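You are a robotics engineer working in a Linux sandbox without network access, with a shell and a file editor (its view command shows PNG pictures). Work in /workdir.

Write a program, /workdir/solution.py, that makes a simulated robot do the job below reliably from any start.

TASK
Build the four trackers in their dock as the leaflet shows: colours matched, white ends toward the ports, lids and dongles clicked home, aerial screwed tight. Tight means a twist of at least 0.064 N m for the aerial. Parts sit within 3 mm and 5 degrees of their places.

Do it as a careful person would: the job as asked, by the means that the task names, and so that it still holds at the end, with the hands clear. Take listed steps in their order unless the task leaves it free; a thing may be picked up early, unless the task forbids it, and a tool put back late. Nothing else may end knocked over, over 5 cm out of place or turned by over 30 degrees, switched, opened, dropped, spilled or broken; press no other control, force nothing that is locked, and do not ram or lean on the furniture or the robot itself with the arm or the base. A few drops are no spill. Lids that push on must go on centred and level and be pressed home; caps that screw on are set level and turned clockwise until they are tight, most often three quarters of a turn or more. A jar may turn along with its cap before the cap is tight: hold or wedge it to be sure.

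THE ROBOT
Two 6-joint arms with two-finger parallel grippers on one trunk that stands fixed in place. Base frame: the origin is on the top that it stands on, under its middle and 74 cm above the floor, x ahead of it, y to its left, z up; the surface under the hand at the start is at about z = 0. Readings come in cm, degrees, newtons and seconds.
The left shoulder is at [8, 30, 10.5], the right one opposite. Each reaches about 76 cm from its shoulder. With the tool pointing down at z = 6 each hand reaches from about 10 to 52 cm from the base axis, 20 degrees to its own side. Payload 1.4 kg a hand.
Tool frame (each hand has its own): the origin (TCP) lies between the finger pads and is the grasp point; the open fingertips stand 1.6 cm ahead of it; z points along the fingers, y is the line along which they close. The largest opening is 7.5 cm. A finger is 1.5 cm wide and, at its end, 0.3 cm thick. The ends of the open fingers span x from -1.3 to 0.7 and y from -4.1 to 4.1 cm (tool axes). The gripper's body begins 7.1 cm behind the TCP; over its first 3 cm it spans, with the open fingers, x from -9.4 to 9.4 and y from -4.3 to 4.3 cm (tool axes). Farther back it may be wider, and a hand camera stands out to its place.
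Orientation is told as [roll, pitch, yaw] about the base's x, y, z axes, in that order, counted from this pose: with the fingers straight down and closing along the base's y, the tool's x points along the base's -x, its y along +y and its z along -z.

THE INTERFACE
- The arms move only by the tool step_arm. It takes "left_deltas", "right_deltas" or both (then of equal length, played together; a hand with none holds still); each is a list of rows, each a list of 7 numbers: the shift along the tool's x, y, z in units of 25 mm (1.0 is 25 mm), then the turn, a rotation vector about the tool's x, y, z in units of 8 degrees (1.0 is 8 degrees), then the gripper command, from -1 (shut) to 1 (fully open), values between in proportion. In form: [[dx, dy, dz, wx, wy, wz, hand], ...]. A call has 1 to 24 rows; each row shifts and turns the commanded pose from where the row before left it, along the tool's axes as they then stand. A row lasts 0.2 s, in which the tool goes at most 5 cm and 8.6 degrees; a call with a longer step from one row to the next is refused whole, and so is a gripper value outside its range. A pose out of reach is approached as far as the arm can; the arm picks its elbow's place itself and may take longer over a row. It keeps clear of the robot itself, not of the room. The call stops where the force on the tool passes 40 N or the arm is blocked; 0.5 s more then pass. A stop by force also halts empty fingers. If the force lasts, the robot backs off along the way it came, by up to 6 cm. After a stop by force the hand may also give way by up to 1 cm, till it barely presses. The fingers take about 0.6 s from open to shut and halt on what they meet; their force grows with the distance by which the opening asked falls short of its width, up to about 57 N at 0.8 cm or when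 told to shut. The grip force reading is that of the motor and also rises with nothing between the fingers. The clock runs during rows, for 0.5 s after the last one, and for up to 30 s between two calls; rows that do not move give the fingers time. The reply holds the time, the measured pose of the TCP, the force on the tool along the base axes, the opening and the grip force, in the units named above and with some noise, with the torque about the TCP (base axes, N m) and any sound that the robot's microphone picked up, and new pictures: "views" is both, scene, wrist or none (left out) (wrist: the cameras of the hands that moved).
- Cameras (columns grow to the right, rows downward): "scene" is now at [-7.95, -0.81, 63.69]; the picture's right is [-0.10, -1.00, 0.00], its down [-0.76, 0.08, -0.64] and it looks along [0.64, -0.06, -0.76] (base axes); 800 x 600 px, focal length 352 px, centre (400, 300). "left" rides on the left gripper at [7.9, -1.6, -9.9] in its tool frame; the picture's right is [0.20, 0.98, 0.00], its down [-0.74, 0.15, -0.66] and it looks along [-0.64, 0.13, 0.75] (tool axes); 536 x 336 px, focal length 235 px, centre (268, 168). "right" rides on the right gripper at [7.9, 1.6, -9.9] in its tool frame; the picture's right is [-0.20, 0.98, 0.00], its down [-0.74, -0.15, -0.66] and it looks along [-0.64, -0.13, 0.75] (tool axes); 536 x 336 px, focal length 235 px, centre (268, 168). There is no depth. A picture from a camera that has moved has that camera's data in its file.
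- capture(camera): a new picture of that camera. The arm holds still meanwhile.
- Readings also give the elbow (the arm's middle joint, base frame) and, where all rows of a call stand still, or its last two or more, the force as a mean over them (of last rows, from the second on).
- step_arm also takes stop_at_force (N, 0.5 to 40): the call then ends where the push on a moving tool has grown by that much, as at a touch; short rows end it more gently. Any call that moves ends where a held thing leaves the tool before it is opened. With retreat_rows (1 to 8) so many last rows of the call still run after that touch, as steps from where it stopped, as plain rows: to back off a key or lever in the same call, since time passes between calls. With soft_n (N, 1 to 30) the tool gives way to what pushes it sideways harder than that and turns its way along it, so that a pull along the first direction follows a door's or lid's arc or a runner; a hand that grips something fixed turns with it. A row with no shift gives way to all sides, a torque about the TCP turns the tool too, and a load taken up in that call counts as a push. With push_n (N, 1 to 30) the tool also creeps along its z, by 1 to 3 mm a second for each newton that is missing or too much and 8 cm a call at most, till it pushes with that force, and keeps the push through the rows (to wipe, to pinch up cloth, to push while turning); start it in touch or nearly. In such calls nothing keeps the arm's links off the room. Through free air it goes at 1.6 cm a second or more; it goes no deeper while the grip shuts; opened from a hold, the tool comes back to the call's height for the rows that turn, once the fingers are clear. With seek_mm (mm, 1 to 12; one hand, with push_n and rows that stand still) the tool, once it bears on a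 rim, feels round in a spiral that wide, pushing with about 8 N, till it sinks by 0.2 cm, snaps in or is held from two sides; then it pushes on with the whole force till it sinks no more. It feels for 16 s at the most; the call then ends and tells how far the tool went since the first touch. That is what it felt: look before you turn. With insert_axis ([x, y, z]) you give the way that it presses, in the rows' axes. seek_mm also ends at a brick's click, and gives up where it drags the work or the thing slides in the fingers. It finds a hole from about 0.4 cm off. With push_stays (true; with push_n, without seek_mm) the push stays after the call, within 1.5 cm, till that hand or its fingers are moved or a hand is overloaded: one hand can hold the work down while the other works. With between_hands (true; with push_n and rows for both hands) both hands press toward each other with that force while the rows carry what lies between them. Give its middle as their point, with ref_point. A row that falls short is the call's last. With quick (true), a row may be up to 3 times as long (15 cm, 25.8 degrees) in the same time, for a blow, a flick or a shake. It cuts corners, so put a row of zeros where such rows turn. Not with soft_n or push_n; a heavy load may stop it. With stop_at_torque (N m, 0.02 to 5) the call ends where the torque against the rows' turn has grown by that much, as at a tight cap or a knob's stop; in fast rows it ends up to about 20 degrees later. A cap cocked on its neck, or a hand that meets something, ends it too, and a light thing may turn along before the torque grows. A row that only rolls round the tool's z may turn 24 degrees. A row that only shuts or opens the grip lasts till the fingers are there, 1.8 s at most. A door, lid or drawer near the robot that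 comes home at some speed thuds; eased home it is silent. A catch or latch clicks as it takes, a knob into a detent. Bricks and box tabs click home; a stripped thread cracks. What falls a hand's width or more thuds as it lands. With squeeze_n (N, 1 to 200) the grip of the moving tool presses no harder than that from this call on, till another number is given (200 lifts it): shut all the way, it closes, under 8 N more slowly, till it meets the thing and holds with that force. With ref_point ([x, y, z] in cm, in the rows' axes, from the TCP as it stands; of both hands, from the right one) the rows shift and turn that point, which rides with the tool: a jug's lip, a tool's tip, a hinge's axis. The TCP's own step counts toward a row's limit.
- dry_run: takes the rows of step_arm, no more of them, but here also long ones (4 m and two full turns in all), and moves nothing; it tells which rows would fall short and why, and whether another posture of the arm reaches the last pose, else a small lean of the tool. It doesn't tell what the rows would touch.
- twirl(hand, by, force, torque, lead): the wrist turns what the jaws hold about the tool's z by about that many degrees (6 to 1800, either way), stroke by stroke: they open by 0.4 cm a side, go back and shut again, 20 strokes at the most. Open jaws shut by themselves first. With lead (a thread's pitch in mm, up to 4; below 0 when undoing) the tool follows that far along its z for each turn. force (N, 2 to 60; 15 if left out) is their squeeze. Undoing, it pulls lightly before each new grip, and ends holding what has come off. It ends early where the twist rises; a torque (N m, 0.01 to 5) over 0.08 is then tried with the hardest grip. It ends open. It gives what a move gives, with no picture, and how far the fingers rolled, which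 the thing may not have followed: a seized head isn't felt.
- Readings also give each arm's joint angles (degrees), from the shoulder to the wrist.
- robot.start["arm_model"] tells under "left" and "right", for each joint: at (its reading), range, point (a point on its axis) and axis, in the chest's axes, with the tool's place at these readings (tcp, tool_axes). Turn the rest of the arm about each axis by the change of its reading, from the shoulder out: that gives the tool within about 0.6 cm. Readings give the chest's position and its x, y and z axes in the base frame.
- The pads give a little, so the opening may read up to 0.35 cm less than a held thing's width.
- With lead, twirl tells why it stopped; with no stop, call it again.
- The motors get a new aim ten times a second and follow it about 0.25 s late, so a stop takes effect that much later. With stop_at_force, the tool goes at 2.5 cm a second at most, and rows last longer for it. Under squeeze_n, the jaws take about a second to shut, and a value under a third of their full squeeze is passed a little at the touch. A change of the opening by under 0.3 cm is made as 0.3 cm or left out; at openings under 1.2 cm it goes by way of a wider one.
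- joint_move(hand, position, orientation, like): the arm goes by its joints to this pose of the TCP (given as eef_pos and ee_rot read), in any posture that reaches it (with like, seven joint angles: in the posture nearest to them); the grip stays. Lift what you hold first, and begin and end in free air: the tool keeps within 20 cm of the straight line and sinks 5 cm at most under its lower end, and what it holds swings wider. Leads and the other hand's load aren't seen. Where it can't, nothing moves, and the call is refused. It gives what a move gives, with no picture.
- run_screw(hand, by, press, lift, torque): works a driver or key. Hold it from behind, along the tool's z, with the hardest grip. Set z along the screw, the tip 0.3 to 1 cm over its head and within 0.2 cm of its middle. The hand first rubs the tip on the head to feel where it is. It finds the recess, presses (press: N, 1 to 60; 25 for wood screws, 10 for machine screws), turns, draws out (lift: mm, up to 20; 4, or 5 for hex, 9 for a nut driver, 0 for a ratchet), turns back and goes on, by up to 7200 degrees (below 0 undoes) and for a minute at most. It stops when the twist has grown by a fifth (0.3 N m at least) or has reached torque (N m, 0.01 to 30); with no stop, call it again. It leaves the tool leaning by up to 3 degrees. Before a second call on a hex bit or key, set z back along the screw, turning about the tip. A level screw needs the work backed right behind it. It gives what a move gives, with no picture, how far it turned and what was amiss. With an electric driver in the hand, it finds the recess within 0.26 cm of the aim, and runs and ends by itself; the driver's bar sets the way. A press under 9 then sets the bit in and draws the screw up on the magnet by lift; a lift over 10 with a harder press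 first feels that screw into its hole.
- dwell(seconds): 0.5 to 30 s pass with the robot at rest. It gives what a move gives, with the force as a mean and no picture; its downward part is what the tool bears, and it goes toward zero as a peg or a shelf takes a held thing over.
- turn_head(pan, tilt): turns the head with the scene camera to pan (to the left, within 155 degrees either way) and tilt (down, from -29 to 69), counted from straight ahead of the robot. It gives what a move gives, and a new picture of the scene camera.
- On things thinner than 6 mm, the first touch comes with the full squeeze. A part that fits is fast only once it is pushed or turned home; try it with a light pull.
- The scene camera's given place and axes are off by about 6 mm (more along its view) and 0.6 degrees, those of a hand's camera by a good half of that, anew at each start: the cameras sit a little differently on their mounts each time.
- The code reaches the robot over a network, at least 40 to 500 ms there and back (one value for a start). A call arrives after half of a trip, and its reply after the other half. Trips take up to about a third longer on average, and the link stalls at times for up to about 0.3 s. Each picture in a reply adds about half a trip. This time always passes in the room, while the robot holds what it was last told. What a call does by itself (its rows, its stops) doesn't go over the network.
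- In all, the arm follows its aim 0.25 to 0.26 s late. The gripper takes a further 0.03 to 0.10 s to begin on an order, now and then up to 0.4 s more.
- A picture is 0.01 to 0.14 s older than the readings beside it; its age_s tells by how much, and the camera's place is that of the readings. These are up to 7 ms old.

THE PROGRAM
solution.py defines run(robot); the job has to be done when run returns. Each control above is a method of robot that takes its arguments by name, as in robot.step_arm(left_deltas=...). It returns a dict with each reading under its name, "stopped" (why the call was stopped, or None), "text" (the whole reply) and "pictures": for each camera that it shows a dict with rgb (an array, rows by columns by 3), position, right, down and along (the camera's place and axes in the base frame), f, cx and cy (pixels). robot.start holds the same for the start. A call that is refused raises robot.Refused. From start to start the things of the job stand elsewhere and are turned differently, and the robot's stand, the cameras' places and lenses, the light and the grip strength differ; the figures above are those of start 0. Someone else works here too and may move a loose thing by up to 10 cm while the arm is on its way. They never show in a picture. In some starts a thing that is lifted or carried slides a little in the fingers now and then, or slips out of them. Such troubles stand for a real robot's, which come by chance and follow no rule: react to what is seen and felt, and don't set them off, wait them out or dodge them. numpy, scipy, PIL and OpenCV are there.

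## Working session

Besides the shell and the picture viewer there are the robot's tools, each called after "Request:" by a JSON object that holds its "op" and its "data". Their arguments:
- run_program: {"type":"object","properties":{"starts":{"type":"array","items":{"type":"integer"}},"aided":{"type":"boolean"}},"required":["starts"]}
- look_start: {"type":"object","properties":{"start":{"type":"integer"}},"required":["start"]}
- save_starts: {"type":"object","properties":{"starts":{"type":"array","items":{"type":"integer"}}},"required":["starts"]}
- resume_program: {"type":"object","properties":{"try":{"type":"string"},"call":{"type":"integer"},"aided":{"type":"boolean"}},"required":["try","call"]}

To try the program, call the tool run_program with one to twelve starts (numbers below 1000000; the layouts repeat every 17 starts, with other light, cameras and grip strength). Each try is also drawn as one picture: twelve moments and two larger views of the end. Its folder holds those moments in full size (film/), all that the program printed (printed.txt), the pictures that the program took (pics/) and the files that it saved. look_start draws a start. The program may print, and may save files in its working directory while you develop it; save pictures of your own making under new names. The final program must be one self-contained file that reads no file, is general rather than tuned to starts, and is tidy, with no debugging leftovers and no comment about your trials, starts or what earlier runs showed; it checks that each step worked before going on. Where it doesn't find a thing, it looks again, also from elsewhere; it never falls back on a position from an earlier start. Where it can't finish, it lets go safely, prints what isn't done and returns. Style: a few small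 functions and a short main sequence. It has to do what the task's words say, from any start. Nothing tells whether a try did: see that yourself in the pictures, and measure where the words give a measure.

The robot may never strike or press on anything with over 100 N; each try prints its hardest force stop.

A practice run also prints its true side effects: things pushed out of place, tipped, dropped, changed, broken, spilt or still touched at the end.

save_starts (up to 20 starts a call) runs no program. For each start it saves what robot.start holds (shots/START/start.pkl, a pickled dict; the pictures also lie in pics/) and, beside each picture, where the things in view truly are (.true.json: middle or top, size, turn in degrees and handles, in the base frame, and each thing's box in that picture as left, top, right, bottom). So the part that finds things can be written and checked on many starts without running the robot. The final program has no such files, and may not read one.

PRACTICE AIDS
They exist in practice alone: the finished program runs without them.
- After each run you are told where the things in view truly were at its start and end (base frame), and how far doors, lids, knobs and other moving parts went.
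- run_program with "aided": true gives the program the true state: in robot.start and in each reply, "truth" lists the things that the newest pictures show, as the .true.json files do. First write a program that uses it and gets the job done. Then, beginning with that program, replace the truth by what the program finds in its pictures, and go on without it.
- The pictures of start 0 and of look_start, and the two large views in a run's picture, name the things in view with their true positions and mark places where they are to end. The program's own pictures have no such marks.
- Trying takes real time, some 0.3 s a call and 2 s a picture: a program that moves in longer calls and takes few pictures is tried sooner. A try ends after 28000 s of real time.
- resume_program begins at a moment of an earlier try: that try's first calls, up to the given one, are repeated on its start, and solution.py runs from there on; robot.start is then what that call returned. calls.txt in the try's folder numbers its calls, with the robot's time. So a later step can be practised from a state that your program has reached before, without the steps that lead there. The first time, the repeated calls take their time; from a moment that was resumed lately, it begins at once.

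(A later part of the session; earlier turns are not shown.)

```bash
cd /workdir; cat src/3_vision.py
```

```text
# ---------------------------------------------------------------- Fitting a model to a picture

def tone(rgb):
    """Colour with its brightness played down, so that shading counts for less than paint."""
    return rgb - .6 * rgb.mean(-1, keepdims=True)


def tint(rgb):
    """Colour as saturation plus a little log brightness; the table's is zero."""
    light = rgb.mean(-1, keepdims=True)
    return (rgb - light) / (light + .12) + .25 * np.log(light + .05)


def sample(image, uv):
    if not uv.size:
        return np.zeros(uv.shape[:-1] + image.shape[2:])
    flat = uv.reshape(-1, uv.shape[-2], 2).astype(np.float32)
    return cv2.remap(image, flat, None, cv2.INTER_LINEAR).reshape(uv.shape[:-1] + image.shape[2:])


class Shot:
    """A picture, balanced on the table's colour, with its camera's pose and a mask of what the robot leaves free."""

    toned = staticmethod(tone)

    def __init__(self, picture, camera, hidden=()):
        self.camera, self.T = camera, camera()
        self.f, self.centre = picture['f'], np.array([picture['cx'], picture['cy']]) - .5
        rgb = picture['rgb'].astype(np.float32)
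        self.free = np.zeros(rgb.shape[:2], np.float32)
        self.free[3:-3, 3:-3] = 1
        self.free = self.without(hidden)
        few = rgb[::4, ::4][self.free[::4, ::4] > 0]
        pale = few[few.min(1) >= min(.74, np.median(few.min(1) / (few.max(1) + 1))) * few.max(1)]
        self.rgb = rgb / np.median(pale[pale.sum(1) >= np.percentile(pale.sum(1), 55)], 0)
        self.tone = self.toned(self.rgb)

    def keyed(self, hue):
        """The same picture, toned so that the outline of one hue stands out over shadows."""
        chroma = lambda rgb: (rgb - rgb.mean(-1, keepdims=True)) / (rgb.mean(-1, keepdims=True) + .05)
        key, shot = chroma(np.array(hue)), copy(self)
        shot.toned = lambda rgb: .4 * tone(rgb) + np.clip(chroma(rgb) @ key / (key @ key) - .1, 0, .5)[..., None] * unit(key)
        shot.tone = np.float32(shot.toned(self.rgb))
        return shot

    def pixels(self, points):
        p = apply(inv(self.T), points)
        return p[..., :2] / np.maximum(p[..., 2:], .5) * self.f + self.centre

    def rays(self, uv):
        return unit(np.c_[(uv - self.centre) / self.f, np.ones(len(uv))]) @ self.T[:3, :3].T

    def shows(self, points):
        """The share of these points that is in view."""
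        return np.mean(sample(self.free, self.pixels(points)[None])[0] * (apply(inv(self.T), points)[:, 2] > 1))

    def without(self, bodies):
        """The free mask, less the hulls of these sets of points."""
        free = self.free.copy()
        for points in bodies:
            points = points[apply(inv(self.T), points)[:, 2] > .5]
            if len(points):
                hull = cv2.convexHull(self.pixels(points).round().astype(np.int32))
                cv2.fillConvexPoly(free, hull, 0)
                cv2.polylines(free, [hull], True, 0, 5)
        return free


def render(scene, eye, rays):
    depth, colour = np.full(len(rays), 1e5), np.ones((len(rays), 3))
    for model, T in scene:
        d, c = model.cast(T, eye, rays)
        colour[d < depth], depth = c[d < depth], np.minimum(d, depth)
    return depth, colour


def expected_edges(shot, model, T, others):
    """The model's points that should show as edges, their normals in the picture, and the steps in tone there."""
    eye, points = shot.T[:3, 3], apply(T, model.points)
    uv = shot.pixels(points)
    keep = sample(shot.free, uv[None])[0] > .99
    uv, points = uv[keep], points[keep]
    across = unit(shot.pixels(points + .01 * model.tangents[keep] @ T[:3, :3].T) - uv)[:, ::-1] * [1, -1]
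    offsets = np.array([-1.4, -.05, .05, 1.4])[:, None, None]
    depth, colour = render([(model, T), *others], eye, shot.rays((uv + offsets * across).reshape(-1, 2)))
    depth, colour = depth.reshape(4, len(uv)), shot.toned(colour).reshape(4, len(uv), 3)
    step = colour[2] - colour[1]
    size = norm(step, axis=1)
    good = ((abs(depth[1:3].min(0) - norm(points - eye, axis=1)) < .08) & (size > .19)
            & (norm(colour[3] - colour[0] - step, axis=1) < .3 * size))
    return points[good], across[good], step[good]


def find_edges(shot, uv, across, step, reach):
    """Looks across each expected edge for its step; gives where that lies, and whether it was found."""
    s = np.arange(-reach - 1.25, reach + 1.26, .25)
    line = uv[:, None] + s[:, None] * across[:, None]
    profile = sum(sample(shot.tone, line + k * across[:, None, ::-1] * [1, -1]) for k in (-1, 0, 1)) / 3
    change, s, size = profile[:, 8:] - profile[:, :-8], s[4:-4], norm(step, axis=1)
    rise = (change * unit(step)[:, None]).sum(2)
    merit = np.minimum(rise, size[:, None]) + .1 * rise - .5 * np.sqrt(np.maximum((change ** 2).sum(2) - rise ** 2, 0))
    peak = (rise[:, 1:-1] >= rise[:, 2:]) & (rise[:, 1:-1] > rise[:, :-2]) & (sample(shot.free, line)[:, 5:-5] > .99)
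    k, i = np.arange(len(uv)), np.where(peak, merit[:, 1:-1] * (1 - .4 * (s[1:-1] / reach) ** 2), -1).argmax(1) + 1
    window = np.clip(i[:, None] + np.arange(-4, 5), 0, len(s) - 1)
    weight = np.maximum(rise[k[:, None], window] - .6 * rise[k, i][:, None], 1e-9)
    offset = (weight * s[window]).sum(1) / weight.sum(1)
    return uv + offset[:, None] * across, peak[k, i - 1] & (merit[k, i] > .02 + .12 * size)


def doubt(*spread):
    """The covariance of a pose that may be off by so many cm along, and so many degrees about, its axes."""
    return np.diag(np.r_[spread[:3], np.radians(spread[3:])] ** 2)


def sweep(shot, edges, pivot, covariance):
    """Tries many random moves about a pivot, ever finer; gives the pivot's pose that meets the edges best."""
    points, across, step = (a[::1 + len(a) // 150] for a in edges)
    points, root, best = apply(inv(pivot), points), np.linalg.cholesky(covariance), np.zeros(6)
    for scale, gap, count in ((1.2, 3.5, 2000), (.35, 2.2, 700), (.12, 1.5, 300)):
        draws = np.vstack([best, best + scale * rng.normal(size=(count, 6))])
        moves = draws @ root.T
        moved = points @ Rotation.from_rotvec(moves[:, 3:]).as_matrix().transpose(0, 2, 1) + moves[:, None, :3]
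        uv = shot.pixels(apply(pivot, moved))
        change = sample(shot.tone, uv + gap * across) - sample(shot.tone, uv - gap * across)
        merit = np.maximum(1 - norm(change - .85 * step, axis=2) / norm(step, axis=1), 0) * sample(shot.free, uv)
        best = draws[(merit.mean(1) - .002 * (draws ** 2).sum(1)).argmax()]
    return pivot @ pose(root @ best)


def fit(shot, edges_at, T, covariance, pivot=None):
    """Fits a pose near T to the edges in a picture. The covariance is that of the pivot, a frame fixed to it.

    Gives the pose, the share of edges that agree, and the information about the pivot's pose.
    """
    prior = shift(*T[:3, 3]) if pivot is None else pivot
    pivot, offset, firmness = prior, inv(prior) @ T, inv(covariance)
    for reach in (0, 3.5, 2, 1.5):
        edges = edges_at(pivot @ offset)
        if len(edges[0]) < 6:
            return T, 0., np.zeros((6, 6))
        if not reach:
            pivot = sweep(shot, edges, pivot, covariance)
            continue
        points, across = apply(inv(pivot), edges[0]), edges[1]
        target, found = find_edges(shot, shot.pixels(edges[0]), across, edges[2], reach)
        for scale in np.geomspace(reach / 2, max(.4, reach / 6), 5):
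            to_camera = inv(shot.T) @ pivot
            p = apply(to_camera, points)
            miss = ((shot.pixels(apply(pivot, points)) - target) * across).sum(1)
            pull = np.c_[across, -(across * p[:, :2]).sum(1) / p[:, 2]] * shot.f / p[:, 2:] @ to_camera[:3, :3]
            J = np.c_[pull, np.cross(points, pull)]
            weight = found / (1 + (miss / scale) ** 2) ** 2 / (2 * scale) ** 2
            information = J.T * weight @ J
            gradient = J.T @ (weight * miss) + firmness @ vector(inv(prior) @ pivot)
            pivot = pivot @ pose(-np.linalg.solve(information + firmness, gradient))
    return pivot @ offset, np.mean(found & (abs(miss) < .8)), information


def fit_model(shot, model, T, covariance, others=(), pivot=None):
    return fit(shot, lambda T: expected_edges(shot, model, T, others), T, covariance, pivot)


def resemblance(seen, colour, strictness=1):
    """From 1 down to 0. Pale colours are told by their tinge, since a shadow changes their brightness."""
    light = np.array([seen.mean(), colour.mean()]) + .1
    tinge = (np.array([seen, colour]) + .1) / light[:, None] - 1
    off = strictness * norm(tinge[0] - tinge[1]) / (.03 + .04 / light[1] + .4 * norm(tinge[1]))
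    return 1 / (1 + off ** 2 + (np.log(light[0] / light[1]) / .6) ** 2)


def likeness(shot, model, T):
    """How well the colours of a model's upper faces agree with the picture; small marks count for more than their area."""
    above, eye = T[:3, 3] + [0, 0, 1000], shot.T[:3, 3]
    rays = unit(grid(*[np.linspace(-1, 1, 41) * norm(model.half)] * 2, [-1000]))
    depth, colour = model.cast(T, above, rays)
    patches = np.float32(colour.sum(1) * (depth < 1e5)).reshape(41, 41)
    inner = (cv2.morphologyEx(patches, cv2.MORPH_GRADIENT, np.ones((3, 3))).ravel() == 0) & (depth < 1e5)
    points, colour = above + rays[inner] * depth[inner, None], colour[inner]
    uv = shot.pixels(points)[None]
    free = sample(shot.free, uv)[0] > .99
    shown = free & (abs(model.cast(T, eye, unit(points - eye))[0] - norm(points - eye, axis=1)) < .05)
    seen, patches = sample(shot.rgb, uv)[0], [shown & (colour == c).all(1) for c in np.unique(colour[shown], axis=0)]
    marks = [resemblance(np.median(seen[patch], 0), colour[patch][0]) for patch in patches]
    return np.average(marks, weights=np.sqrt(np.sum(patches, 1))) * min(1, .3 + free.mean()) if marks else 0.


def merits(shot, model, poses, others=()):
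    """How well each of several poses explains the patches of a picture in which they differ."""
    corners = np.vstack([shot.pixels(apply(T, CORNERS * model.half)) for T in poses])
    uv = grid(*np.linspace(corners.min(0) - 5, corners.max(0) + 5, 60).T)
    uv, area = uv[sample(shot.free, uv[None])[0] > .99], np.prod(uv[61] - uv[0])
    seen, merit = sample(shot.rgb, uv[None])[0], np.zeros(len(poses))
    colours = np.stack([render([(model, T), *others], shot.T[:3, 3], shot.rays(uv))[1] for T in poses], 1)
    bare = (colours == 1).all((1, 2)) & (seen.min(1) > .75 * seen.max(1))
    table = np.median(seen[bare], 0) if bare.any() else 1
    for patch in np.unique(colours, axis=0):
        here = seen[(colours == patch).all((1, 2))]
        typical = np.median(here, 0) / table
        marks = np.log([resemblance(typical, colour, 2.2) for colour in patch])
        marks -= 8 * np.minimum(norm(tint(typical) - tint(patch), axis=1), .6) ** 2
        merit += marks * len(here) / (len(here) + 40 / area)
    return merit


def recognise(shot, name, T, covariance, others=(), margin=.3):
    """Fits a thing near T, and turns it round if that explains the picture better by a margin."""
    model = MODELS[name]
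    T, agreed, _ = fit_model(shot, model, T, covariance, others)
    poses = [T @ twin for twin in twins(name[0])]
    merit = merits(shot, model, poses, others) if agreed and len(poses) > 1 else [0]
    if max(merit) > merit[0] + margin:
        T, agreed, _ = fit_model(shot, model, poses[np.argmax(merit)], doubt(.15, .15, .12, .7, .7, 3), others)
    return Thing(name, T, np.sqrt(agreed) * likeness(shot, model, T))


def right_way_up(shot, model, T):
    """Only a part's top bears print: above 0 if the face in view agrees with that, below 0 if not, 0 if neither shows."""
    facing = unit(shot.T[:3, 3] - T[:3, 3]) @ T[:3, 2]
    points = apply(T, grid(np.linspace(-.9, .9, 19), np.linspace(-1.1, .5, 17), [np.sign(facing) * model.half[2]]))
    contrast = np.log(sample(shot.rgb, shot.pixels(points)[None])[0].mean(1) + .1).std()
    return facing * (min(contrast, .24) - .12) * (abs(facing) > .35 and shot.shows(points) > .95)


def camera_mount(picture, name):
    """The hand camera's pose on the tool, from the outline of the open fingers."""
    shot = Shot(picture, shift)
    lines = [(1, 2, .1, .9, 8), (2, 3, .1, .55, 8), (4, 0, .3, .7, 3), (5, 4, .4, .94, 12), (0, 1, .5, .5, 1)]
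    points, tangents = np.array([((FINGER[a] + t * (FINGER[b] - FINGER[a]) + [0, 3.75, 0]) * [1, s, 1],
                                  (FINGER[b] - FINGER[a]) * [s, 1, s])
                                 for s in (-1, 1) for a, b, *span in lines for t in np.linspace(*span)]).transpose(1, 0, 2)

    def edges_at(T):
        across = unit(shot.pixels(apply(T, points + .01 * tangents)) - shot.pixels(apply(T, points)))[:, ::-1] * [1, -1]
        return apply(T, points), across, np.full((len(points), 3), .25)
    T, quality, _ = fit(shot, edges_at, inv(MOUNT[name]), doubt(.2, .2, .45, .18, .18, .18), np.eye(4))
    return inv(T), quality


# ---------------------------------------------------------------- Finding things anywhere in a picture

CELL = .2
PLAN = np.stack(np.meshgrid(np.arange(-26, 82, CELL), np.arange(-86, 86, CELL), [0.], indexing='ij'), -1)[:, :, 0]
PALETTE = {**HUES, 'wood': WOOD, 'dark': (.3, .3, .33), 'table': (1, 1, 1), 'shade': (.72, .72, .72), 'tan': (1, .88, .7)}
BARE = list(PALETTE).index('table')  # this colour and those after it are the table's


class PlanView:
    """A picture laid flat on a level plane, with each cell named after the nearest colour of the palette.

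    Nothing counts behind the `hidden` bodies; around the `dull` ones, only the parts' hues do.
    """

    def __init__(self, shot, height, hidden=(), dull=(), region=True):
        self.shot, self.points = shot, PLAN + [0, 0, height]
        uv, ahead = shot.pixels(self.points), (self.points - shot.T[:3, 3]) @ shot.T[:3, 2] > 1
        self.free = (sample(shot.without(hidden), uv) > .99) & ahead & region
        self.tint, self.label = np.zeros(PLAN.shape, np.float32), np.full(PLAN.shape[:2], -1)
        self.tint[self.free] = seen = tint(sample(shot.rgb, uv)[self.free])
        shades = tint(np.array(list(PALETTE.values())))
        self.label[self.free] = ((shades ** 2).sum(1) - 2 * seen @ shades.T).argmin(1)
        self.free &= (sample(shot.without(dull), uv) > .99) | (self.label < len(HUES))
        self.label[~self.free] = -1

    def blobs(self, colour, least, most):
        """The cells of each patch of a colour whose area lies between these bounds."""
        mask = cv2.morphologyEx(np.uint8(self.label == list(PALETTE).index(colour)), cv2.MORPH_OPEN, np.ones((2, 2)))
        _, index, stats, _ = cv2.connectedComponentsWithStats(cv2.morphologyEx(mask, cv2.MORPH_CLOSE, np.ones((3, 3))))
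        return [np.argwhere(index[i:i + h, j:j + w] == n) + [i, j]
                for n, (j, i, w, h, area) in enumerate(stats) if n and least < area * CELL ** 2 < most]

    def draw(self, model, T, border=1):
        """How a model would show: the first cell of its window, which cells it covers, and their tints."""
        eye, corners = self.shot.T[:3, 3], apply(T, CORNERS * model.half)
        flat = eye + (corners - eye) * ((self.points[0, 0, 2] - eye[2]) / np.minimum(corners[:, 2:] - eye[2], -3))
        cells = np.clip((flat - PLAN[0, 0])[:, :2] / CELL, border, np.array(PLAN.shape[:2]) - border - 2).astype(int)
        first, last = cells.min(0) - border, cells.max(0) + border + 2
        points = self.points[first[0]:last[0], first[1]:last[1]]
        depth, colour = model.cast(T, eye, unit(points.reshape(-1, 3) - eye))
        covered = (depth < 1e5).reshape(points.shape[:2])
        return first, covered, tint(colour * .9).reshape(points.shape) * covered[..., None]

    def window(self, first, size):
        return slice(first[0], first[0] + size[0]), slice(first[1], first[1] + size[1])

    def background(self, window):
        bare = self.tint[window][self.label[window] >= BARE]
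        return np.median(bare, 0) if len(bare) else np.zeros(3)

    def match(self, model, T, cells):
        """Slides a model over a patch: gives how much of the picture it explains at best, and its pose there."""
        first, covered, tints = self.draw(model, T)
        play = np.maximum((np.ptp(cells, axis=0) - covered.shape) // 2, 0) + 9
        start = np.maximum(first - play, 0)
        window = self.window(start, covered.shape + 2 * play)
        picture = np.dstack([self.tint[window] - self.background(window), np.ones_like(self.free[window])])
        template = np.dstack([2 * tints, -(tints ** 2).sum(2)])
        gain = cv2.matchTemplate(np.float32(picture * self.free[window][..., None]), np.float32(template), cv2.TM_CCORR)
        best = np.unravel_index(gain.argmax(), gain.shape)
        return gain.max(), shift(*(start + best - first) * CELL) @ T

    def erase(self, model, T):
        first, covered, _ = self.draw(model, T, 3)
        window, near = self.window(first, covered.shape), cv2.dilate(np.uint8(covered), np.ones((5, 5))) > 0
        self.free[window][near], self.label[window][near] = False, -1


def explain(view, cells, names, tumbled):
    """The thing, out of these, that explains a patch best."""
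    eye, middle = view.shot.T[:3, 3], view.points[tuple(cells.T)].mean(0)
    found = []
    for name in names:
        for unusual, rest in enumerate(resting_poses(name)[:None if tumbled else 1 + (name[0] == 'dongle')]):
            place = eye + (middle - eye) * (rest[2, 3] - eye[2]) / (middle[2] - eye[2])
            yaws = range(0, {'rack': 360, 'aerial': 1 if rest[2, 2] > .9 else 360}.get(name[0], 180), 18)
            tries = [view.match(MODELS[name], shift(*place[:2]) @ turn('z', yaw) @ rest, cells) for yaw in yaws]
            found.append((*max(tries, key=lambda t: t[0]), name, unusual))
    best = max(gain for gain, *_ in found)
    things = [(recognise(view.shot, name, T, doubt(.25, .25, .12, .7, .7, 5)), unusual)
              for gain, T, name, unusual in found if gain > .85 * best]
    return max(things, key=lambda pair: pair[0].quality - .15 * bool(pair[1]), default=[None])[0]


def find_things(view, known=(), tumbled=False):
    """The loose things on the table, other than the known ones."""
    for thing in known:
        view.erase(thing.model, thing.T)
    searches = [('wood', 12, 110, [('rack', None)])]
    searches += [(colour, 7, 60, [('shell', colour), ('dongle', colour)]) for colour in HUES]
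    searches += [('dark', 4, 110, [('lid', None), ('battery', None), ('aerial', None)])] * 2
    searches += [(colour, 1.5, 14, [('dongle', colour)]) for colour in HUES]
    things, tried = [], set()
    for colour, least, most, names in searches:
        for cells in view.blobs(colour, least, most):
            if (key := (*cells[0], len(cells))) not in tried and view.free[tuple(cells.T)].mean() > .6:
                tried.add(key)
                thing = explain(view, cells, names, tumbled)
                if thing and thing.quality > .45:
                    things.append(thing)
                    view.erase(thing.model, thing.T)
    return things


def find_dock(shot):
    """Takes each coloured patch for one of the dock's marks, at every heading. Gives a pose and its merit."""
    view = PlanView(shot, DOCK_TOP)
    marks = {colour: [(x, -5.9), (x - 1.425, PORT_Y), (x + 1.425, PORT_Y)] for colour, x in BAYS.items()}
    probes = [(p, HUES[colour]) for colour in BAYS for p in marks[colour] + [(BAYS[colour] + s, -5.9) for s in (-1.4, 1.4)]]
    probes += [(p, GREY) for p in product((-13.6, -7, 0, 7, 13.6), (-5.7, 2))]
    points, wanted = np.array([p for p, _ in probes]), tint(np.array([c for _, c in probes]))
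    turns = np.array([turn('z', yaw)[:2, :2].T for yaw in np.arange(0, 360, 1.5)])
    best = np.eye(4), 0.
    for colour in BAYS:
        for cells, mark in product(view.blobs(colour, .6, 8), marks[colour]):
            middle = PLAN[tuple(cells.T)].mean(0)[:2]
            seen = sample(view.tint, (((points - mark) @ turns + middle - PLAN[0, 0, :2]) / CELL)[..., ::-1])
            merit = np.exp(-(norm(seen - wanted, axis=2) / .4) ** 2).mean(1)
            if merit.max() > best[1]:
                best = shift(*middle, DOCK_TOP) @ turn('z', 1.5 * merit.argmax()) @ shift(*-np.array(mark)), merit.max()
    return best


def find_leaflet(shot):
    """Searches for the leaflet's pattern of ink. Gives the pose of its foot (y points away) and its merit."""
    light = cv2.GaussianBlur(np.log(shot.rgb.mean(2) + .1), (0, 0), 2.5)
    points = apply(BOARD, np.pad(np.vstack([INK, PAPER]), ((0, 0), (0, 1))))
    pattern = unit(np.r_[np.full(len(INK), -1 / len(INK)), np.full(len(PAPER), 1 / len(PAPER))])
    tries = grid(np.arange(14, 68, 1.5), np.arange(-48, 48, 1.5), np.arange(-156, -23, 4))
    for step in (.5, .15, 0):
        merit = np.zeros(len(tries))
        for yaw in np.unique(tries[:, 2]):
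            these = tries[:, 2] == yaw
            uv = shot.pixels(apply(turn('z', yaw), points) + (tries[these] * [1, 1, 0])[:, None])
            seen, free = sample(light, uv), sample(shot.free, uv)
            seen = (seen - (seen * free).sum(1, keepdims=True) / (free.sum(1, keepdims=True) + 1e-6)) * free
            merit[these] = seen @ pattern / np.hypot(norm(seen, axis=1), .4)
        best = tries[merit.argmax()]
        tries = best + grid(*[range(-5, 6)] * 3) * [step, step, 2.5 * step]
    return shift(*best[:2]) @ turn('z', best[2]), merit.max()


# ---------------------------------------------------------------- Finding a fallen part, however it lies

FACES = np.array([np.eye(4), DOWN, *(turn(axis, angle) for axis in 'yx' for angle in (90, -90))])


def skin(model):
    """Points spread over a model's faces, the same with its hollows filled in, their outward areas and their tints."""
    step, patches = np.sqrt(model.half @ np.roll(model.half, 1)) / 5, []
    filled = Model(model.half, *(prism for prism in model.prisms if prism.kind == 'solid'))
    for R in FACES:
        half = abs(R[:2, :3]) @ model.half
        counts = np.ceil(2 * half / step)
        rays = unit(grid(*[(2 * np.arange(n) + 1 - n) / n * h for n, h in zip(counts, half)], [-1000]))
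        (depth, colour), (outer, _) = (body.cast(R, [0, 0, 1000], rays) for body in (model, filled))
        points = [apply(inv(R), [0, 0, 1000] + rays * d[:, None]) for d in (depth, outer)]
        areas = np.tile(R[2, :3] * np.prod(2 * half / counts), (len(rays), 1))
        patches.append(np.array([*points, areas, tint(.9 * colour)])[:, depth < 1e5])
    return np.hstack(patches)


class Evidence:
    """Tells how much of what a known scene leaves unexplained in a picture a part would explain."""

    def __init__(self, shot, scene, tints):
        self.shot, seen = shot, tint(shot.rgb[::2, ::2])
        depth, colour = render(scene, shot.T[:3, 3], shot.rays(2 * grid(*map(range, seen.shape[:2]))[:, ::-1]))
        misfit = lambda tints: np.minimum(norm(seen - tints, axis=2), .4) ** 2
        unexplained = misfit(tint(.9 * colour).reshape(seen.shape))
        too_wide = cv2.morphologyEx(np.uint8(unexplained > .1), cv2.MORPH_OPEN, np.ones((55, 55)))  # the floor, for one
        tints, self.which = np.unique(tints, axis=0, return_inverse=True)
        self.gains = np.float32(np.hstack([(unexplained - misfit(t)) * shot.free[::2, ::2] * (1 - too_wide) for t in tints]))
        self.depth = np.float32(depth.reshape(seen.shape[:2]))

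    def gain(self, points, areas):
        sights, uv = points - self.shot.T[:3, 3], self.shot.pixels(points) / 2
        distance, inside = norm(sights, axis=2), abs(2 * uv[..., 0] / self.depth.shape[1] - 1) < 1
        area = np.maximum(-(areas * sights).sum(2), 0) / distance * inside * (distance < sample(self.depth, uv) + .5)
        return (sample(self.gains, uv + np.outer(self.which, [self.depth.shape[1], 0])) * area).sum(1)


def search_pose(shots, scene, model, near):
    """Climbs by random steps, from many poses resting on the scene around a point, to the one that explains the pictures best."""
    points, outer, areas, tints = skin(model)
    views, rays = [Evidence(shot, scene, tints) for shot in shots], unit(grid(*[np.arange(-22, 22, .25)] * 2, [-1000]))
    relief = np.maximum(1000 + rays[:, 2] * render(scene, near + [0, 0, 1000], rays)[0], 0)
    relief = cv2.erode(np.float32(relief).reshape(176, 176).T, np.ones((3, 3)))

    def merit(rotations, places):
        """A pose is lifted out of the scene; floating and leaning count against it, the more with nothing to lean on."""
        turned, hull, facing = (vectors @ rotations.transpose(0, 2, 1) for vectors in (points, outer, areas))
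        ground = sample(relief, 4 * (1.3 * turned + (places - near + 22)[:, None])[..., :2]).max(1) < .1
        rest = (sample(relief, 4 * (turned + (places - near + 22)[:, None])[..., :2]) - turned[..., 2]).max(1)
        places[:, 2] = np.maximum(places[:, 2], rest)
        gain = sum(view.gain(hull + places[:, None], facing) for view in views)
        lean = np.minimum(np.arccos(abs(rotations[:, 2]).max(1).clip(0, 1)) / .1, 1)
        return gain * (1 - (.01 + .15 * ground) * lean - .04 * np.minimum(places[:, 2] - rest, 2))

    def yawed(faces):
        return Rotation.from_rotvec(np.outer(rng.uniform(0, 2 * np.pi, len(faces)), [0, 0, 1])).as_matrix() @ FACES[faces, :3, :3]

    places, chains = near + grid(*[np.arange(-15, 15.1, .5)] * 2, [0]), np.arange(120)
    places = places[np.argsort(-merit(yawed(rng.integers(0, 6, len(places))), places))[rng.integers(0, 40, len(chains))]]
    rotations = yawed(chains % 6)
    for scale in np.geomspace(1, .04, 50):
        steps = scale * rng.normal(size=(len(chains), 12, 6)) * [.8, .8, .8, .3, .3, .5] * (np.arange(12) > 0)[:, None]
        steps[..., 3:5] *= (chains >= 36)[:, None, None]  # the first chains stay level
        turns = Rotation.from_rotvec(steps[..., 3:].reshape(-1, 3)).as_matrix().reshape(-1, 12, 3, 3)
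        rotations, places = (turns @ rotations[:, None]).reshape(-1, 3, 3), (places[:, None] + steps[..., :3]).reshape(-1, 3)
        gains = merit(rotations, places).reshape(-1, 12)
        kept = np.argsort(-gains.max(1))[:int(20 + 200 * scale)]
        best = 12 * kept + gains[kept].argmax(1)
        rotations, places, chains = rotations[best], places[best], chains[kept]
    return frame(places[0], *rotations[0].T[1:]), gains.max() / len(shots) / np.prod(model.half) ** (2 / 3)


def fallen(shots, scene, name, near):
    """The part of this name that lies somewhere around a point on the table, if the pictures show it."""
    model = MODELS[name]
    T, merit = search_pose(shots, scene, model, near)
    poses = [T @ twin for twin in twins(name[0])]
    T = poses[sum(merits(shot, model, poses, scene) for shot in shots).argmax()]
    if name[0] in PRINTED and sum(right_way_up(shot, model, T) for shot in shots) < 0:
        T = T @ DOWN
    if name == AERIAL and T[2, 2] < .7:
        T = frame(T[:3, 3], unit(np.cross([0, 0, 1], T[:3, 2])), T[:3, 2])
    thing, standing = Thing(name, T, .7), name[0] in SLIM and T[2, 2] > .98
    level = thing.levelled()
    lying = T @ inv(level)
    thing.perched = not standing and (lying[2, 2] < .99 or T[2, 3] > level[2, 3] + .4)
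    if not thing.perched:
        thing.T = shift(*T[:2, 3], lying[2, 3] * standing) @ turn('z', yaw_of(lying)) @ level
    agreed = max(fit_model(shot, model, thing.T, doubt(.3, .3, .2, 2, 2, 3), scene)[1] for shot in shots)
    return thing if merit > .1 and agreed > .5 else None
```

```bash
cd /workdir; cat src/4_arm.py src/5_cell.py
```

```text
# ---------------------------------------------------------------- An arm

SWEEP = np.array([.45, .4, .35, .2, .15, .1])  # about how far a degree of each joint moves the hand


def wander(ends, clear):
    """A way between two postures: random branches grow from both till they meet, then corners are cut."""
    trees = [[[q]] for q in ends]
    nearest = lambda tree, q: tree[norm((np.array([path[-1] for path in tree]) - q) * SWEEP, axis=1).argmin()]
    for n in range(4000):
        aim = np.average([*ends, [ends[n % 2][0], *PARK[1:]]], 0, rng.random(3) ** 2) + rng.normal(0, [25, 30, 30, 35, 30, 35])
        path = nearest(trees[n % 2], aim)
        step = path[-1] + (aim - path[-1]) * min(1, rng.uniform(2, 14) / norm((aim - path[-1]) * SWEEP))
        if clear(path[-1], step):
            trees[n % 2].append(path + [step])
            other = nearest(trees[1 - n % 2], step)
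            if clear(step, other[-1]):
                way = (path + [step] + other[::-1])[::1 - n % 2 * 2]
                for i in range(len(way)):
                    del way[i + 1:next((j for j in range(len(way) - 1, i + 1, -1) if clear(way[i], way[j])), 0)]
                return way
    raise Trouble('an arm found no clear way')


class Arm:
    """One arm, commanded in the joint angles that it reads; `tool` and `solve` link these to its true poses."""

    def __init__(self, cell, name):
        self.cell, self.name, self.side, self.balls = cell, name, SIDE[name], hand_balls(name)
        self.mount = camera_mount(cell.reply['pictures'][name], name)[0]
        self.command, self.opening, self.held, self.refused = self.reading(), 7.5, None, []
        self.assume(np.zeros(18))

    def assume(self, error):
        """Takes it that the base, the joints' zeros and the hand are off by this much."""
        self.base, self.zeros, self.flange = about([6, 30 * self.side, 10.5], pose(error[:6])), error[6:12], pose(error[12:])

    def read(self, what):
        return self.cell.reply[f'{self.name}_{what}']

    def reading(self):
        roll, pitch, yaw = self.read('ee_rot')
        return joints(self.side, shift(*self.read('eef_pos')) @ turn('z', yaw) @ turn('y', pitch) @ turn('x', roll) @ DOWN)

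    def frames(self, q):
        F = self.base @ np.array(links(self.side, q + self.zeros))
        F[6] = F[6] @ self.flange
        return F

    def tool(self, q=None):
        return self.frames(self.reading() if q is None else q)[6]

    def solve(self, T, force=None, point=None):
        """The joint angles for a true tool pose, at which the tool is to exert a force at a point."""
        q = joints(self.side, inv(self.base) @ T @ inv(self.flange)) - self.zeros
        return q if force is None else q + wind_up(self.side, q, force, point)

    def over(self, T, height, least=1.7):
        """Joint angles for a height over a pose: straight above it where the arm reaches that, else leaning back."""
        for straight in (height, min(height, least)):
            q = self.solve(shift(z=straight) @ T)
            if slack(q) > 2.5:
                break
        return q - [0, np.degrees((height - straight) / norm(T[:2, 3] - [6, 30 * self.side])), 0, 0, 0, 0]

    def limbs(self, q):
        """The arm as obstacles."""
        F = self.frames(q)
        return [capsule(F[1, :3, 3], F[2, :3, 3], 5), capsule(apply(F[2], [-4, 0, 0]), F[3, :3, 3], 6),
                capsule(F[3, :3, 3], apply(F[6], [-4, 0, -9]), 6), block(F[6] @ shift(0, 0, -5), [9.5, 7, 7], 1)]

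    def spread(self, opening):
        return self.balls[:, :3] + self.balls[:, 4:] * [0, opening / 2, 0]

    def clearance(self, q, blocks, opening, load=(), floor=0.):
        """The least gap that the arm, with points of a load, keeps from obstacles and the table."""
        F = self.frames(q)
        hand, radii = apply(F[6], np.vstack([self.spread(opening), *load])), np.r_[self.balls[:, 3], np.zeros(len(load))]
        near = blocks[distances(apply(F[6], [[0, 0, -7]]), blocks)[:, 0] < 21]
        gaps = np.minimum(distances(hand, near).min(0, initial=99), hand[:, 2] - floor) - radii
        limb = np.vstack([np.linspace(apply(F[2], [-4, 0, 0]), F[3, :3, 3], 5), F[[2, 4], :3, 3]])
        return min(gaps.min(), distances(limb, blocks).min() - 4.5)

    def self_clearance(self, q, opening):
        """The gap between the hand and the robot's body, as the robot reckons it for a command."""
        F = links(self.side, q)
        body = np.array([*KEEP_OUT, block(F[1] @ shift(z=UPPER / 2), [0, 0, UPPER / 2], 3.3)])
        gap = (distances(apply(F[6], self.spread(opening)), body) - self.balls[:, 3]).min()
        return min([gap] + [2 * norm((q - refused) * SWEEP) - 4 for refused in self.refused])

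    # Moving

    def play(self, *legs, look=False, lenient=False, **options):
        """Runs straight in the joints through legs, each its end and its least number of rows.

        With `lenient` the move may fall short or end early, as when the arm only presses on something.
        """
        way = [self.command]
        for end, least in legs:
            end = np.clip(end, *LIMITS + [[.3], [-.3]])
            path = [links(self.side, q)[6] for q in np.linspace(way[-1], end, 9)]
            pace = np.max([apart(a, b) for a, b in zip(path, path[1:])], axis=0) * 8 / [3.2, 7]
            way += list(np.linspace(way[-1], end, max(least, int(pace.max()) + 1) + 1)[1:])
        path, rest = [links(self.side, q)[6] for q in way[:25]], [(q, 1) for q in way[25:]]
        steps = [vector(inv(a) @ b) / ([2.5] * 3 + [np.radians(8)] * 3) for a, b in zip(path, path[1:])]
        rows = {f'{self.name}_deltas': [[*step.tolist(), self.opening / 3.75 - 1] for step in steps]}
        reply = self.cell.call('step_arm', **rows, **({'views': 'wrist'} if look and not rest else {}), **options)
        self.command = aim = way[len(steps)]
        if reply['stopped'] or 'out of reach' in reply['text']:
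            self.anchor()
            if 'left the tool' in reply['text']:
                raise Trouble('it has slipped from the fingers')
            if not lenient and (reply['stopped'] or norm((aim - self.command) * SWEEP) > 1):
                self.refused += [aim] * ("the robot's body" in reply['text'])
                raise Trouble(f"the {self.name} arm stopped: {reply['stopped'] or 'out of reach'}")
            rest = [] if reply['stopped'] else rest or [(self.command, 1)] * look
        if rest:
            return self.play(*rest, look=look, lenient=lenient, **options)
        return self.shot() if look else None

    def grip(self, opening, **options):
        self.opening = min(opening, 7.5)
        return self.play((self.command, 1), **options)

    def anchor(self):
        """Makes the robot's commanded pose agree with `command` again."""
        self.command = self.reading()
        self.cell.call('joint_move', hand=self.name, position=self.read('eef_pos'), orientation=self.read('ee_rot'),
                       like=self.read('joint angles'))

    def route(self, goal, opening, margin):
        """Joint angles that lead to the goal clear of everything, on as low a way as is found."""
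        blocks, ends = self.cell.obstacles(self), np.array([self.command, goal])
        load = apply(self.held.T, CORNERS * self.held.model.half) if self.held else ()
        gap = lambda q: min(self.clearance(q, blocks, opening, load, 1.5), self.self_clearance(q, opening) - .3)
        least, room = np.array([gap(q) for q in ends]) - .1, min(0, slack(self.command) - .1)

        def clear(a, b):
            return all(slack(q) > room and gap(q) > min(margin, *(least + .04 * abs(q - ends).max(1)))
                       for q in rng.permutation(np.linspace(a, b, int(abs(b - a) @ SWEEP) + 2)))

        lifted = [[self.over(self.tool(q), z) for q in ends] for z in (3, 6, 10)]
        raised = [ends - [0, angle, 0, 0, 0, 0] for angle in (12, 25, 40)]
        for vias in [[], *([np.mean(pair, 0)] for pair in lifted), *lifted, *raised, np.c_[ends[:, :1], [PARK[1:]] * 2]]:
            path = [self.command, *vias, goal]
            if all(slack(q) > 0 for q in vias) and all(clear(a, b) for a, b in zip(path, path[1:])):
                return path[1:]
        return wander(ends, clear)[1:]

    def travel(self, goal, opening=None, margin=1.5, look=False):
        opening = self.opening if opening is None else min(opening, 7.5)
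        path = self.route(goal, opening, margin)
        self.opening = opening
        return self.play(*((q, 2) for q in path), look=look)

    def descent(self, T, lag=None, straight=.6):
        """Legs that come down on a pose always in the same way, so that the joints trail by a known lag; and that lag."""
        aside, q = np.array([.9, 0, 0, 0, 1.2, 1.2]), self.solve(T)
        if lag is None:
            lag = np.clip((q - self.solve(shift(z=1) @ T) - aside) / 2, -FRICTION, FRICTION)
        above = [self.over(T, z, 0) + lag for z in (straight + .9, straight)]
        return [(above[0] + aside, 2), (above[1], 3), (q + lag, 2 + int(straight))], lag

    def hover(self, T, lag=None):
        """Comes down to a pose in free air; gives the picture from there and a better lag."""
        legs, lag = self.descent(T, lag)
        return self.play(*legs, look=True), lag + .6 * (self.solve(T) - self.reading())

    def land(self, T, lag=None):
        """Comes down to a pose and makes up for what it falls short. Tells if the fingers got there and nothing twists them."""
        self.play(*self.descent(T, lag, 1.4)[0])
        leeway = .45 if (T @ TIP)[2, 3] < .65 else .12  # right over the table, the fingers cannot get too low
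        for tries in range(6):
            miss, twist = (T @ TIP - self.tool() @ TIP)[:3, 3], np.degrees(abs(vector(inv(T) @ self.tool())[3:]))
            if (-.12 < miss[2] < leeway and norm(miss[:2]) < .3) or twist.max() > 1.5 or tries == 5:
                return miss[2] > -.25 and twist[0] < 1.5
            miss[2] *= miss[2] < 0 or miss[2] > leeway
            self.play((self.solve(shift(*.8 * miss) @ self.tool(self.command)), 1))

    def touch_down(self):
        """Goes down in small steps till the arm stays behind its command. Tells if that was before the fingers got low."""
        first = None
        while (self.tool() @ TIP)[2, 3] > 1.8:
            self.play((self.solve(shift(z=-.4) @ self.tool(self.command)), 2))
            behind = self.tool()[2, 3] - self.tool(self.command)[2, 3]
            first = behind if first is None else first
            if behind > first + .65:
                return True
        return False

    def rise(self, height, look=False):
        T = self.tool(self.command)
        return self.play(*((self.over(T, z), 2) for z in (min(1.5, height / 2), height)), look=look)

    def shot(self):
        q, width = self.reading(), self.read('width')
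        hand = [(FINGER[part] + [0, width / 2, 0]) * [1, s, 1] for s in (-1, 1) for part in ([0, 1, 2, 4, 5, 6], [2, 3, 5, 6])]
        hand.append([[x, y, z] for x, z in ((1, -6.5), (0, -14)) for y in (-6.5, 6.5)])
        picture = self.cell.reply['pictures'][self.name]
        hidden = [apply(self.tool(q), part) for part in hand] + [outline(self.limbs(q)[0])]
        return Shot(picture, lambda: self.tool(q) @ self.mount, hidden)


# ---------------------------------------------------------------- The robot and what it knows of its surroundings

# How far things may be off at first: the dock (x, y, turn), the head's camera, and each arm's base, zeros and hand.
UNKNOWN = np.r_[3, 3, .05, .5, .5, .9, [.009] * 3,
                np.tile([.3, .3, .3, .015, .015, .005, .5, .7, 1, 1.5, 2.5, 2.5, *[.04] * 3, *[.003] * 3], 2)]
UNEXPLAINED = doubt(.06, .06, .05, .12, .12, .12)
SURE, CLOSE = .55, 40  # the quality from which a sighting is trusted, and the distance of a close look
HEAD_AIMS = [(0, 52), (-45, 52), (45, 52), (-100, 69), (100, 69)]
FROM_BASE = norm(abs(PLAN[..., :2] - [6, 0]) - [0, 30], axis=2)


class Cell:
    """Holds the loose things, the fitted ones (in the dock's frame), and a running estimate of all that is UNKNOWN."""

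    def __init__(self, robot):
        self.robot, self.reply, self.sounds, self.setbacks, self.slid, self.tight = robot, robot.start, '', 0, False, False
        self.arms = [Arm(self, name) for name in SIDE]
        self.loose, self.fitted, self.distrusted, self.origin, self.leaflet, self.focus = [], [], [], None, None, None
        self.belief, self.variance, self.head = np.zeros(45), np.eye(45), np.eye(4)

    def call(self, control, **arguments):
        try:
            self.reply = getattr(self.robot, control)(**arguments)
        except self.robot.Refused as refusal:
            raise Trouble(f'{control} was refused: {refusal}')
        self.sounds += str(self.reply.get('heard', ''))
        return self.reply

    def assume(self, belief):
        error = belief * UNKNOWN
        self.dock, self.head = self.origin @ pose([*error[:2], 0, 0, 0, error[2]]), pose(error[3:9])
        for arm, part in zip(self.arms, error[9:].reshape(2, 18)):
            arm.assume(part)

    def assembly(self, dock=None):
        """The parts that are in the dock."""
        return [Thing(thing.name, (self.dock if dock is None else dock) @ thing.T) for thing in self.fitted]

    def furniture(self):
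        return [block(self.dock @ shift(z=-DOCK_TOP / 2), DOCK.half * [1, 1, .5]),
                block(self.leaflet @ BOARD @ shift(0, 15.3, -3), [21, 15.3, 3]), *STAND]

    def obstacles(self, arm, but=None):
        """What an arm has to keep clear of while the other one is parked."""
        other = self.arms[arm is self.arms[0]]
        blocks = [b for thing in self.loose + self.assembly() if thing is not but for b in thing.blocks()]
        wall = block(self.leaflet @ shift(0, 31), [150, 10, 90])
        return np.array(blocks + self.furniture() + other.limbs(PARK) + [FOOT[other.name], wall])

    def body(self, *arms):
        blocks = STAND + list(FOOT.values()) + [limb for arm in arms for limb in arm.limbs(arm.reading())]
        return [outline(b) for b in blocks]

    def whim(self):
        """A random cost, so that what has failed is not tried in just the same way again."""
        return rng.uniform(0, 2 * self.setbacks)

    def park(self, but=None):
        for arm in self.arms:
            if arm is not but and abs(arm.command - PARK).max() > 4:
                arm.travel(PARK)

    # Looking

    def sight_dock(self, shot, others=()):
        """Fits the dock in a picture and learns from it. Gives its pose as the picture has it, or None."""
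        def expect(belief):
            self.assume(belief)
            return inv(shot.camera()) @ self.dock

        def linearise(belief):
            moved = [expect(belief + step) for step in 1e-3 * np.eye(45)]
            here = expect(belief)
            return here, np.array([vector(inv(here) @ T) for T in moved]).T / 1e-3

        here, H = linearise(self.belief)
        shot.T, others = shot.camera(), [(thing.model, thing.T) for thing in [*self.assembly(), *others]]
        prior = 3 * (H @ self.variance @ H.T + UNEXPLAINED) + doubt(.2, .2, .1, .2, .2, .4)
        seen, agreed, information = fit_model(shot, DOCK, self.dock, prior, others, self.dock)
        if agreed < .55:
            return None
        seen, noise, belief = inv(shot.T) @ seen, inv(information + 1e-3 * np.eye(6)) + UNEXPLAINED, self.belief
        for again in (True, False):
            gain = self.variance @ H.T @ inv(H @ self.variance @ H.T + noise)
            belief = self.belief + gain @ (vector(inv(here) @ seen) + H @ (belief - self.belief))
            if again:
                here, H = linearise(belief)
        self.belief, self.variance = belief, self.variance - gain @ H @ self.variance + np.diag([1e-5] * 3 + [1e-4] * 42)
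        self.assume(belief)
        shot.T = shot.camera()
        return shot.T @ seen

    def distrust(self, thing, at_most=1.):
        """Lowers the trust in a sighting, and in later ones of that place from afar."""
        thing.quality = min(.6 * thing.quality, at_most)
        self.distrusted.append(thing)

    def notice(self, shot, reach):
        """Brings the loose things up to date with a picture, as far as `reach`. Only a close look rules a thing out."""
        eye, fresh = shot.T[:3, 3], []
        for thing in list(self.loose):
            distance, shown = norm(thing.T[:3, 3] - eye), self.shown(shot, thing)
            if distance < reach and not thing.perched and shown > (.45 if thing.kind == 'rack' else .75):
                height = .15 if eye[2] - thing.T[2, 3] > .5 * distance else .7  # seen from the side, the arm's sag shows
                again = recognise(shot, thing.name, thing.T, doubt(.7, .7, height, 1, 1, 3), self.around(thing))
                if again.quality > SURE:
                    self.loose.remove(thing)
                    fresh.append(again)
                elif distance < CLOSE:
                    self.distrust(thing, 2 * again.quality)
        hidden = [outline(b) for b in self.furniture()[:2]] + [apply(t.T, CORNERS * t.model.half) for t in self.assembly()]
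        region = (norm(PLAN - eye, axis=2) < reach) & (FROM_BASE < 72) & (apply(inv(self.leaflet), PLAN)[..., 1] < 20)
        view = PlanView(shot, 1, hidden, self.body(), region)
        self.cover = np.where(view.free & (self.cover <= 0), np.where(view.label >= BARE, 1, -1), self.cover)
        fresh += find_things(view, fresh + [thing for thing in self.loose if thing.quality > SURE], self.setbacks > 0)
        for thing in fresh:
            if norm(thing.T[:3, 3] - eye) < CLOSE and thing.quality > SURE:
                self.distrusted = [other for other in self.distrusted if not thing.overlaps(other)]
            thing.quality *= .6 ** sum(map(thing.overlaps, self.distrusted))
        ranked, self.loose = sorted(fresh + self.loose, key=lambda thing: -thing.quality - .2 * (thing in fresh)), []
        for thing in ranked:
            if thing.quality > (.3 if self.lacks(thing.name, SURE) else SURE) and not any(map(thing.overlaps, self.loose)):
                self.loose.append(thing)

    def count(self, name, quality):
        return sum(thing.name == name and thing.quality > quality for thing in self.loose + self.fitted)

    def lacks(self, name, quality=0):
        return self.count(name, quality) < STOCK[name]

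    def shown(self, shot, thing):
        """The share of a thing that a picture should show."""
        eye, points = shot.T[:3, 3], apply(thing.T, thing.model.points)
        depth = render(self.around(thing), eye, unit(points - eye))[0]
        return shot.shows(points) * np.mean(depth > norm(points - eye, axis=1) - 1.5)

    def around(self, thing):
        """The models that may hide a thing or show behind it."""
        others = [t for t in self.loose + self.assembly() if t.name != thing.name or not t.overlaps(thing)]
        near = [(t.model, t.T) for t in others if norm(t.T[:3, 3] - thing.T[:3, 3]) < 12]
        return near + [(DOCK, self.dock)] * bool(self.off_dock(thing) < 7)

    def off_dock(self, thing):
        return norm(np.maximum(abs(apply(inv(self.dock), thing.T[:3, 3])) - DOCK.half, 0)[:2])

    def head_shot(self, pan, tilt):
        picture = self.call('turn_head', pan=pan, tilt=tilt)['pictures']['scene']
        given = pose(vector(frame(picture['position'], unit(picture['down']), unit(picture['along']))))
        return Shot(picture, lambda: given @ self.head, self.body(*self.arms))

    def survey(self):
        """Parks the arms and looks over the whole table with the head. Gives the pictures."""
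        self.park()
        shots = [self.head_shot(pan + rng.uniform(-8, 8) * (self.setbacks > 1), tilt) for pan, tilt in HEAD_AIMS]
        if self.origin is None or all([self.sight_dock(shot) is None for shot in shots[:3]]):
            (dock, merit), shot = max(((find_dock(shot), shot) for shot in shots), key=lambda found: found[0][1])
            if merit < .45:
                raise Trouble('the dock is not to be seen')
            dock = fit_model(shot, DOCK, dock, doubt(.5, .5, .6, .6, .6, 1.5))[0]
            self.origin = shift(*dock[:2, 3], DOCK_TOP) @ turn('z', yaw_of(dock))
            self.belief[:3], self.variance[:3], self.variance[:, :3] = 0, 0, 0
            self.variance[:3, :3] = np.eye(3)
            for shot in shots[:3]:
                self.sight_dock(shot)
        for shot in shots:
            shot.T = shot.camera()
        self.leaflet = max((find_leaflet(shot) for shot in shots[:3]), key=lambda found: found[1])[0]
        self.cover = np.zeros(PLAN.shape[:2], np.float32)  # 1: bare table, -1: something else, 0: not in any picture
        self.visited = []
        for shot in shots:
            self.notice(shot, 115)
        if self.lacks(AERIAL) and not self.setbacks:
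            self.loose += [Thing(AERIAL, thing.T @ SOCKET, .5) for thing in self.loose if thing.kind == 'rack']
        return shots

    def audit(self):
        """Strikes off the fitted parts that are not in their places, judging each stack from its top."""
        shots = self.survey()
        for part in self.fitted[::-1]:
            if not any(part.overlaps(other) and other.T[2, 3] > part.T[2, 3] for other in self.fitted):
                thing = Thing(part.name, self.dock @ part.T)
                seen = [recognise(shot, thing.name, thing.T, doubt(.2, .2, .15, 2, 2, 2), self.around(thing), margin=9)
                        for shot in shots if self.shown(shot, thing) > .75]
                if seen and not any(found.quality > .45 and apart(found.T, thing.T)[0] < .5 for found in seen):
                    self.fitted.remove(part)

    def viewpoints(self, arm, target, margin, height):
        """Some postures from which a hand's camera has a point in view, from about this far above."""
        blocks, found = self.obstacles(arm), []
        for _ in range(2500):
            R = turn('z', rng.uniform(0, 360)) @ DOWN @ turn('y', rng.normal(0, 16)) @ turn('x', rng.normal(0, 13))
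            camera = R @ arm.mount
            ray = camera[:3, :3] @ [rng.uniform(-.5, .5), rng.uniform(-.45, 0), 1]
            T = shift(*target + ray * rng.uniform(.8, 1.2) * height / min(ray[2], -.01) - camera[:3, 3]) @ R
            q = arm.solve(T)
            if unit(ray)[2] < -.4 and slack(q) > 5 and arm.clearance(q, blocks, 7.5, floor=1.5) > margin:
                found += [q] * bool(arm.self_clearance(q, 7.5) > 2.5)
            if len(found) == 25:
                break
        return sorted(found, key=lambda q: norm(arm.tool(q)[:3, 3] - target))[:15]

    def view_anew(self, arm, target, margin, height, been):
        """A hand's picture of a point, from a side unlike those that the hand has been at."""
        choices = self.viewpoints(arm, target, margin, height)
        if choices:
            self.park(but=arm)
            been.append(max(choices, key=lambda q: min((norm(q - other) for other in been), default=0)))
            return arm.travel(been[-1], 7.5, margin, look=True)

    def calibrate(self, arm):
        """Shows the dock to a hand's camera from several sides."""
        been, sighted = [], 0
        for _ in range(12):
            shot = self.view_anew(arm, apply(self.dock, [rng.uniform(-8, 8), 0, 0]), 3 if sighted < 2 else 2, 18.5, been)
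            sighted += shot is not None and self.sight_dock(shot) is not None
            if sighted == 6:
                return
        if sighted < 3:
            raise Trouble(f'the {arm.name} hand cannot see the dock')

    def locate(self, lost):
        """Looks from three sides for a part that may have fallen or been knocked over near its last known place."""
        near, been, shots = lost.T[:3, 3] * [1, 1, 0], [], []
        for arm in sorted(self.arms, key=lambda arm: -arm.side * near[1]):
            shots = shots or [shot for _ in range(3) if (shot := self.view_anew(arm, near + [0, 0, 2], 3.5, 21, been))]
        known = [thing for thing in self.loose if thing is not lost]
        for shot in shots:
            shot.free = shot.without([outline(self.furniture()[1])] + self.body() * (lost.name[1] is None))
            self.sight_dock(shot)
        scene = [(DOCK, self.dock), *((t.model, t.T) for t in known + self.assembly() if norm(t.T[:3, 3] - near) < 28)]
        if shots:
            thing = fallen(shots, scene, lost.name, near)
            self.loose = known + [thing] * bool(thing)
            self.distrusted += [lost] * (not thing)

    def explore(self):
        """Looks with a hand at a doubtful thing, or else at the likeliest place that no picture has explained."""
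        points, cover = PLAN[::5, ::5], self.cover[::5, ::5]
        known = self.furniture() + list(FOOT.values()) + [b for thing in self.loose for b in thing.blocks()]
        likely = (distances(points.reshape(-1, 3), np.array(known)).min(0) > 2.5).reshape(cover.shape) & (cover <= 0)
        likely = cv2.blur(np.float32(likely & (FROM_BASE[::5, ::5] < 62)), (4, 4)) * (apply(inv(self.leaflet), points)[..., 1] < 10)
        table = cv2.GaussianBlur(cover, (0, 0), 7) / (cv2.GaussianBlur(abs(cover), (0, 0), 7) + .03)
        likely *= np.exp(4 * table - (norm(points - self.dock[:3, 3], axis=2) / 45) ** 2)
        doubtful = [t.T[:3, 3] for t in sorted(self.loose, key=lambda t: t.quality)
                    if (self.lacks(t.name, SURE) if t.quality <= SURE else self.count(t.name, SURE) > STOCK[t.name])]
        doubtful = [point for point in doubtful if all(norm(point - other) > 2 for other in self.visited)]
        target = doubtful[0] if doubtful else points.reshape(-1, 3)[likely.argmax()]
        self.cover[norm(PLAN - target, axis=2) < 4] = 1
        self.visited.append(target)
        for arm in sorted(self.arms, key=lambda arm: -arm.side * target[1]):
            for q in sorted(self.viewpoints(arm, target, 4, 24), key=lambda q: apart(arm.tool(q), self.dock)[0])[:1]:
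                self.park(but=arm)
                return self.notice(arm.travel(q, 7.5, 2.5, look=True), 42)

    def take_stock(self):
        """Looks for all that the head has not made out."""
        for _ in range(8):
            if any(self.lacks(name, SURE) for name in STOCK):
                self.explore()

    def find(self, name):
        """The loose things of this name, fallen ones before all. If none is known, looks again, and from elsewhere."""
        for search in range(14):
            found = [thing for thing in self.loose if thing.name == name and (thing.quality > SURE or search > 9)]
            if found:
                return [thing for thing in found if thing.perched or thing.upset() or not self.off_dock(thing)][:1] or found
            if search == 1:
                self.survey()
            elif search or any(thing.name == name for thing in self.loose):
                self.explore()
        raise Trouble('it is not to be found')
```

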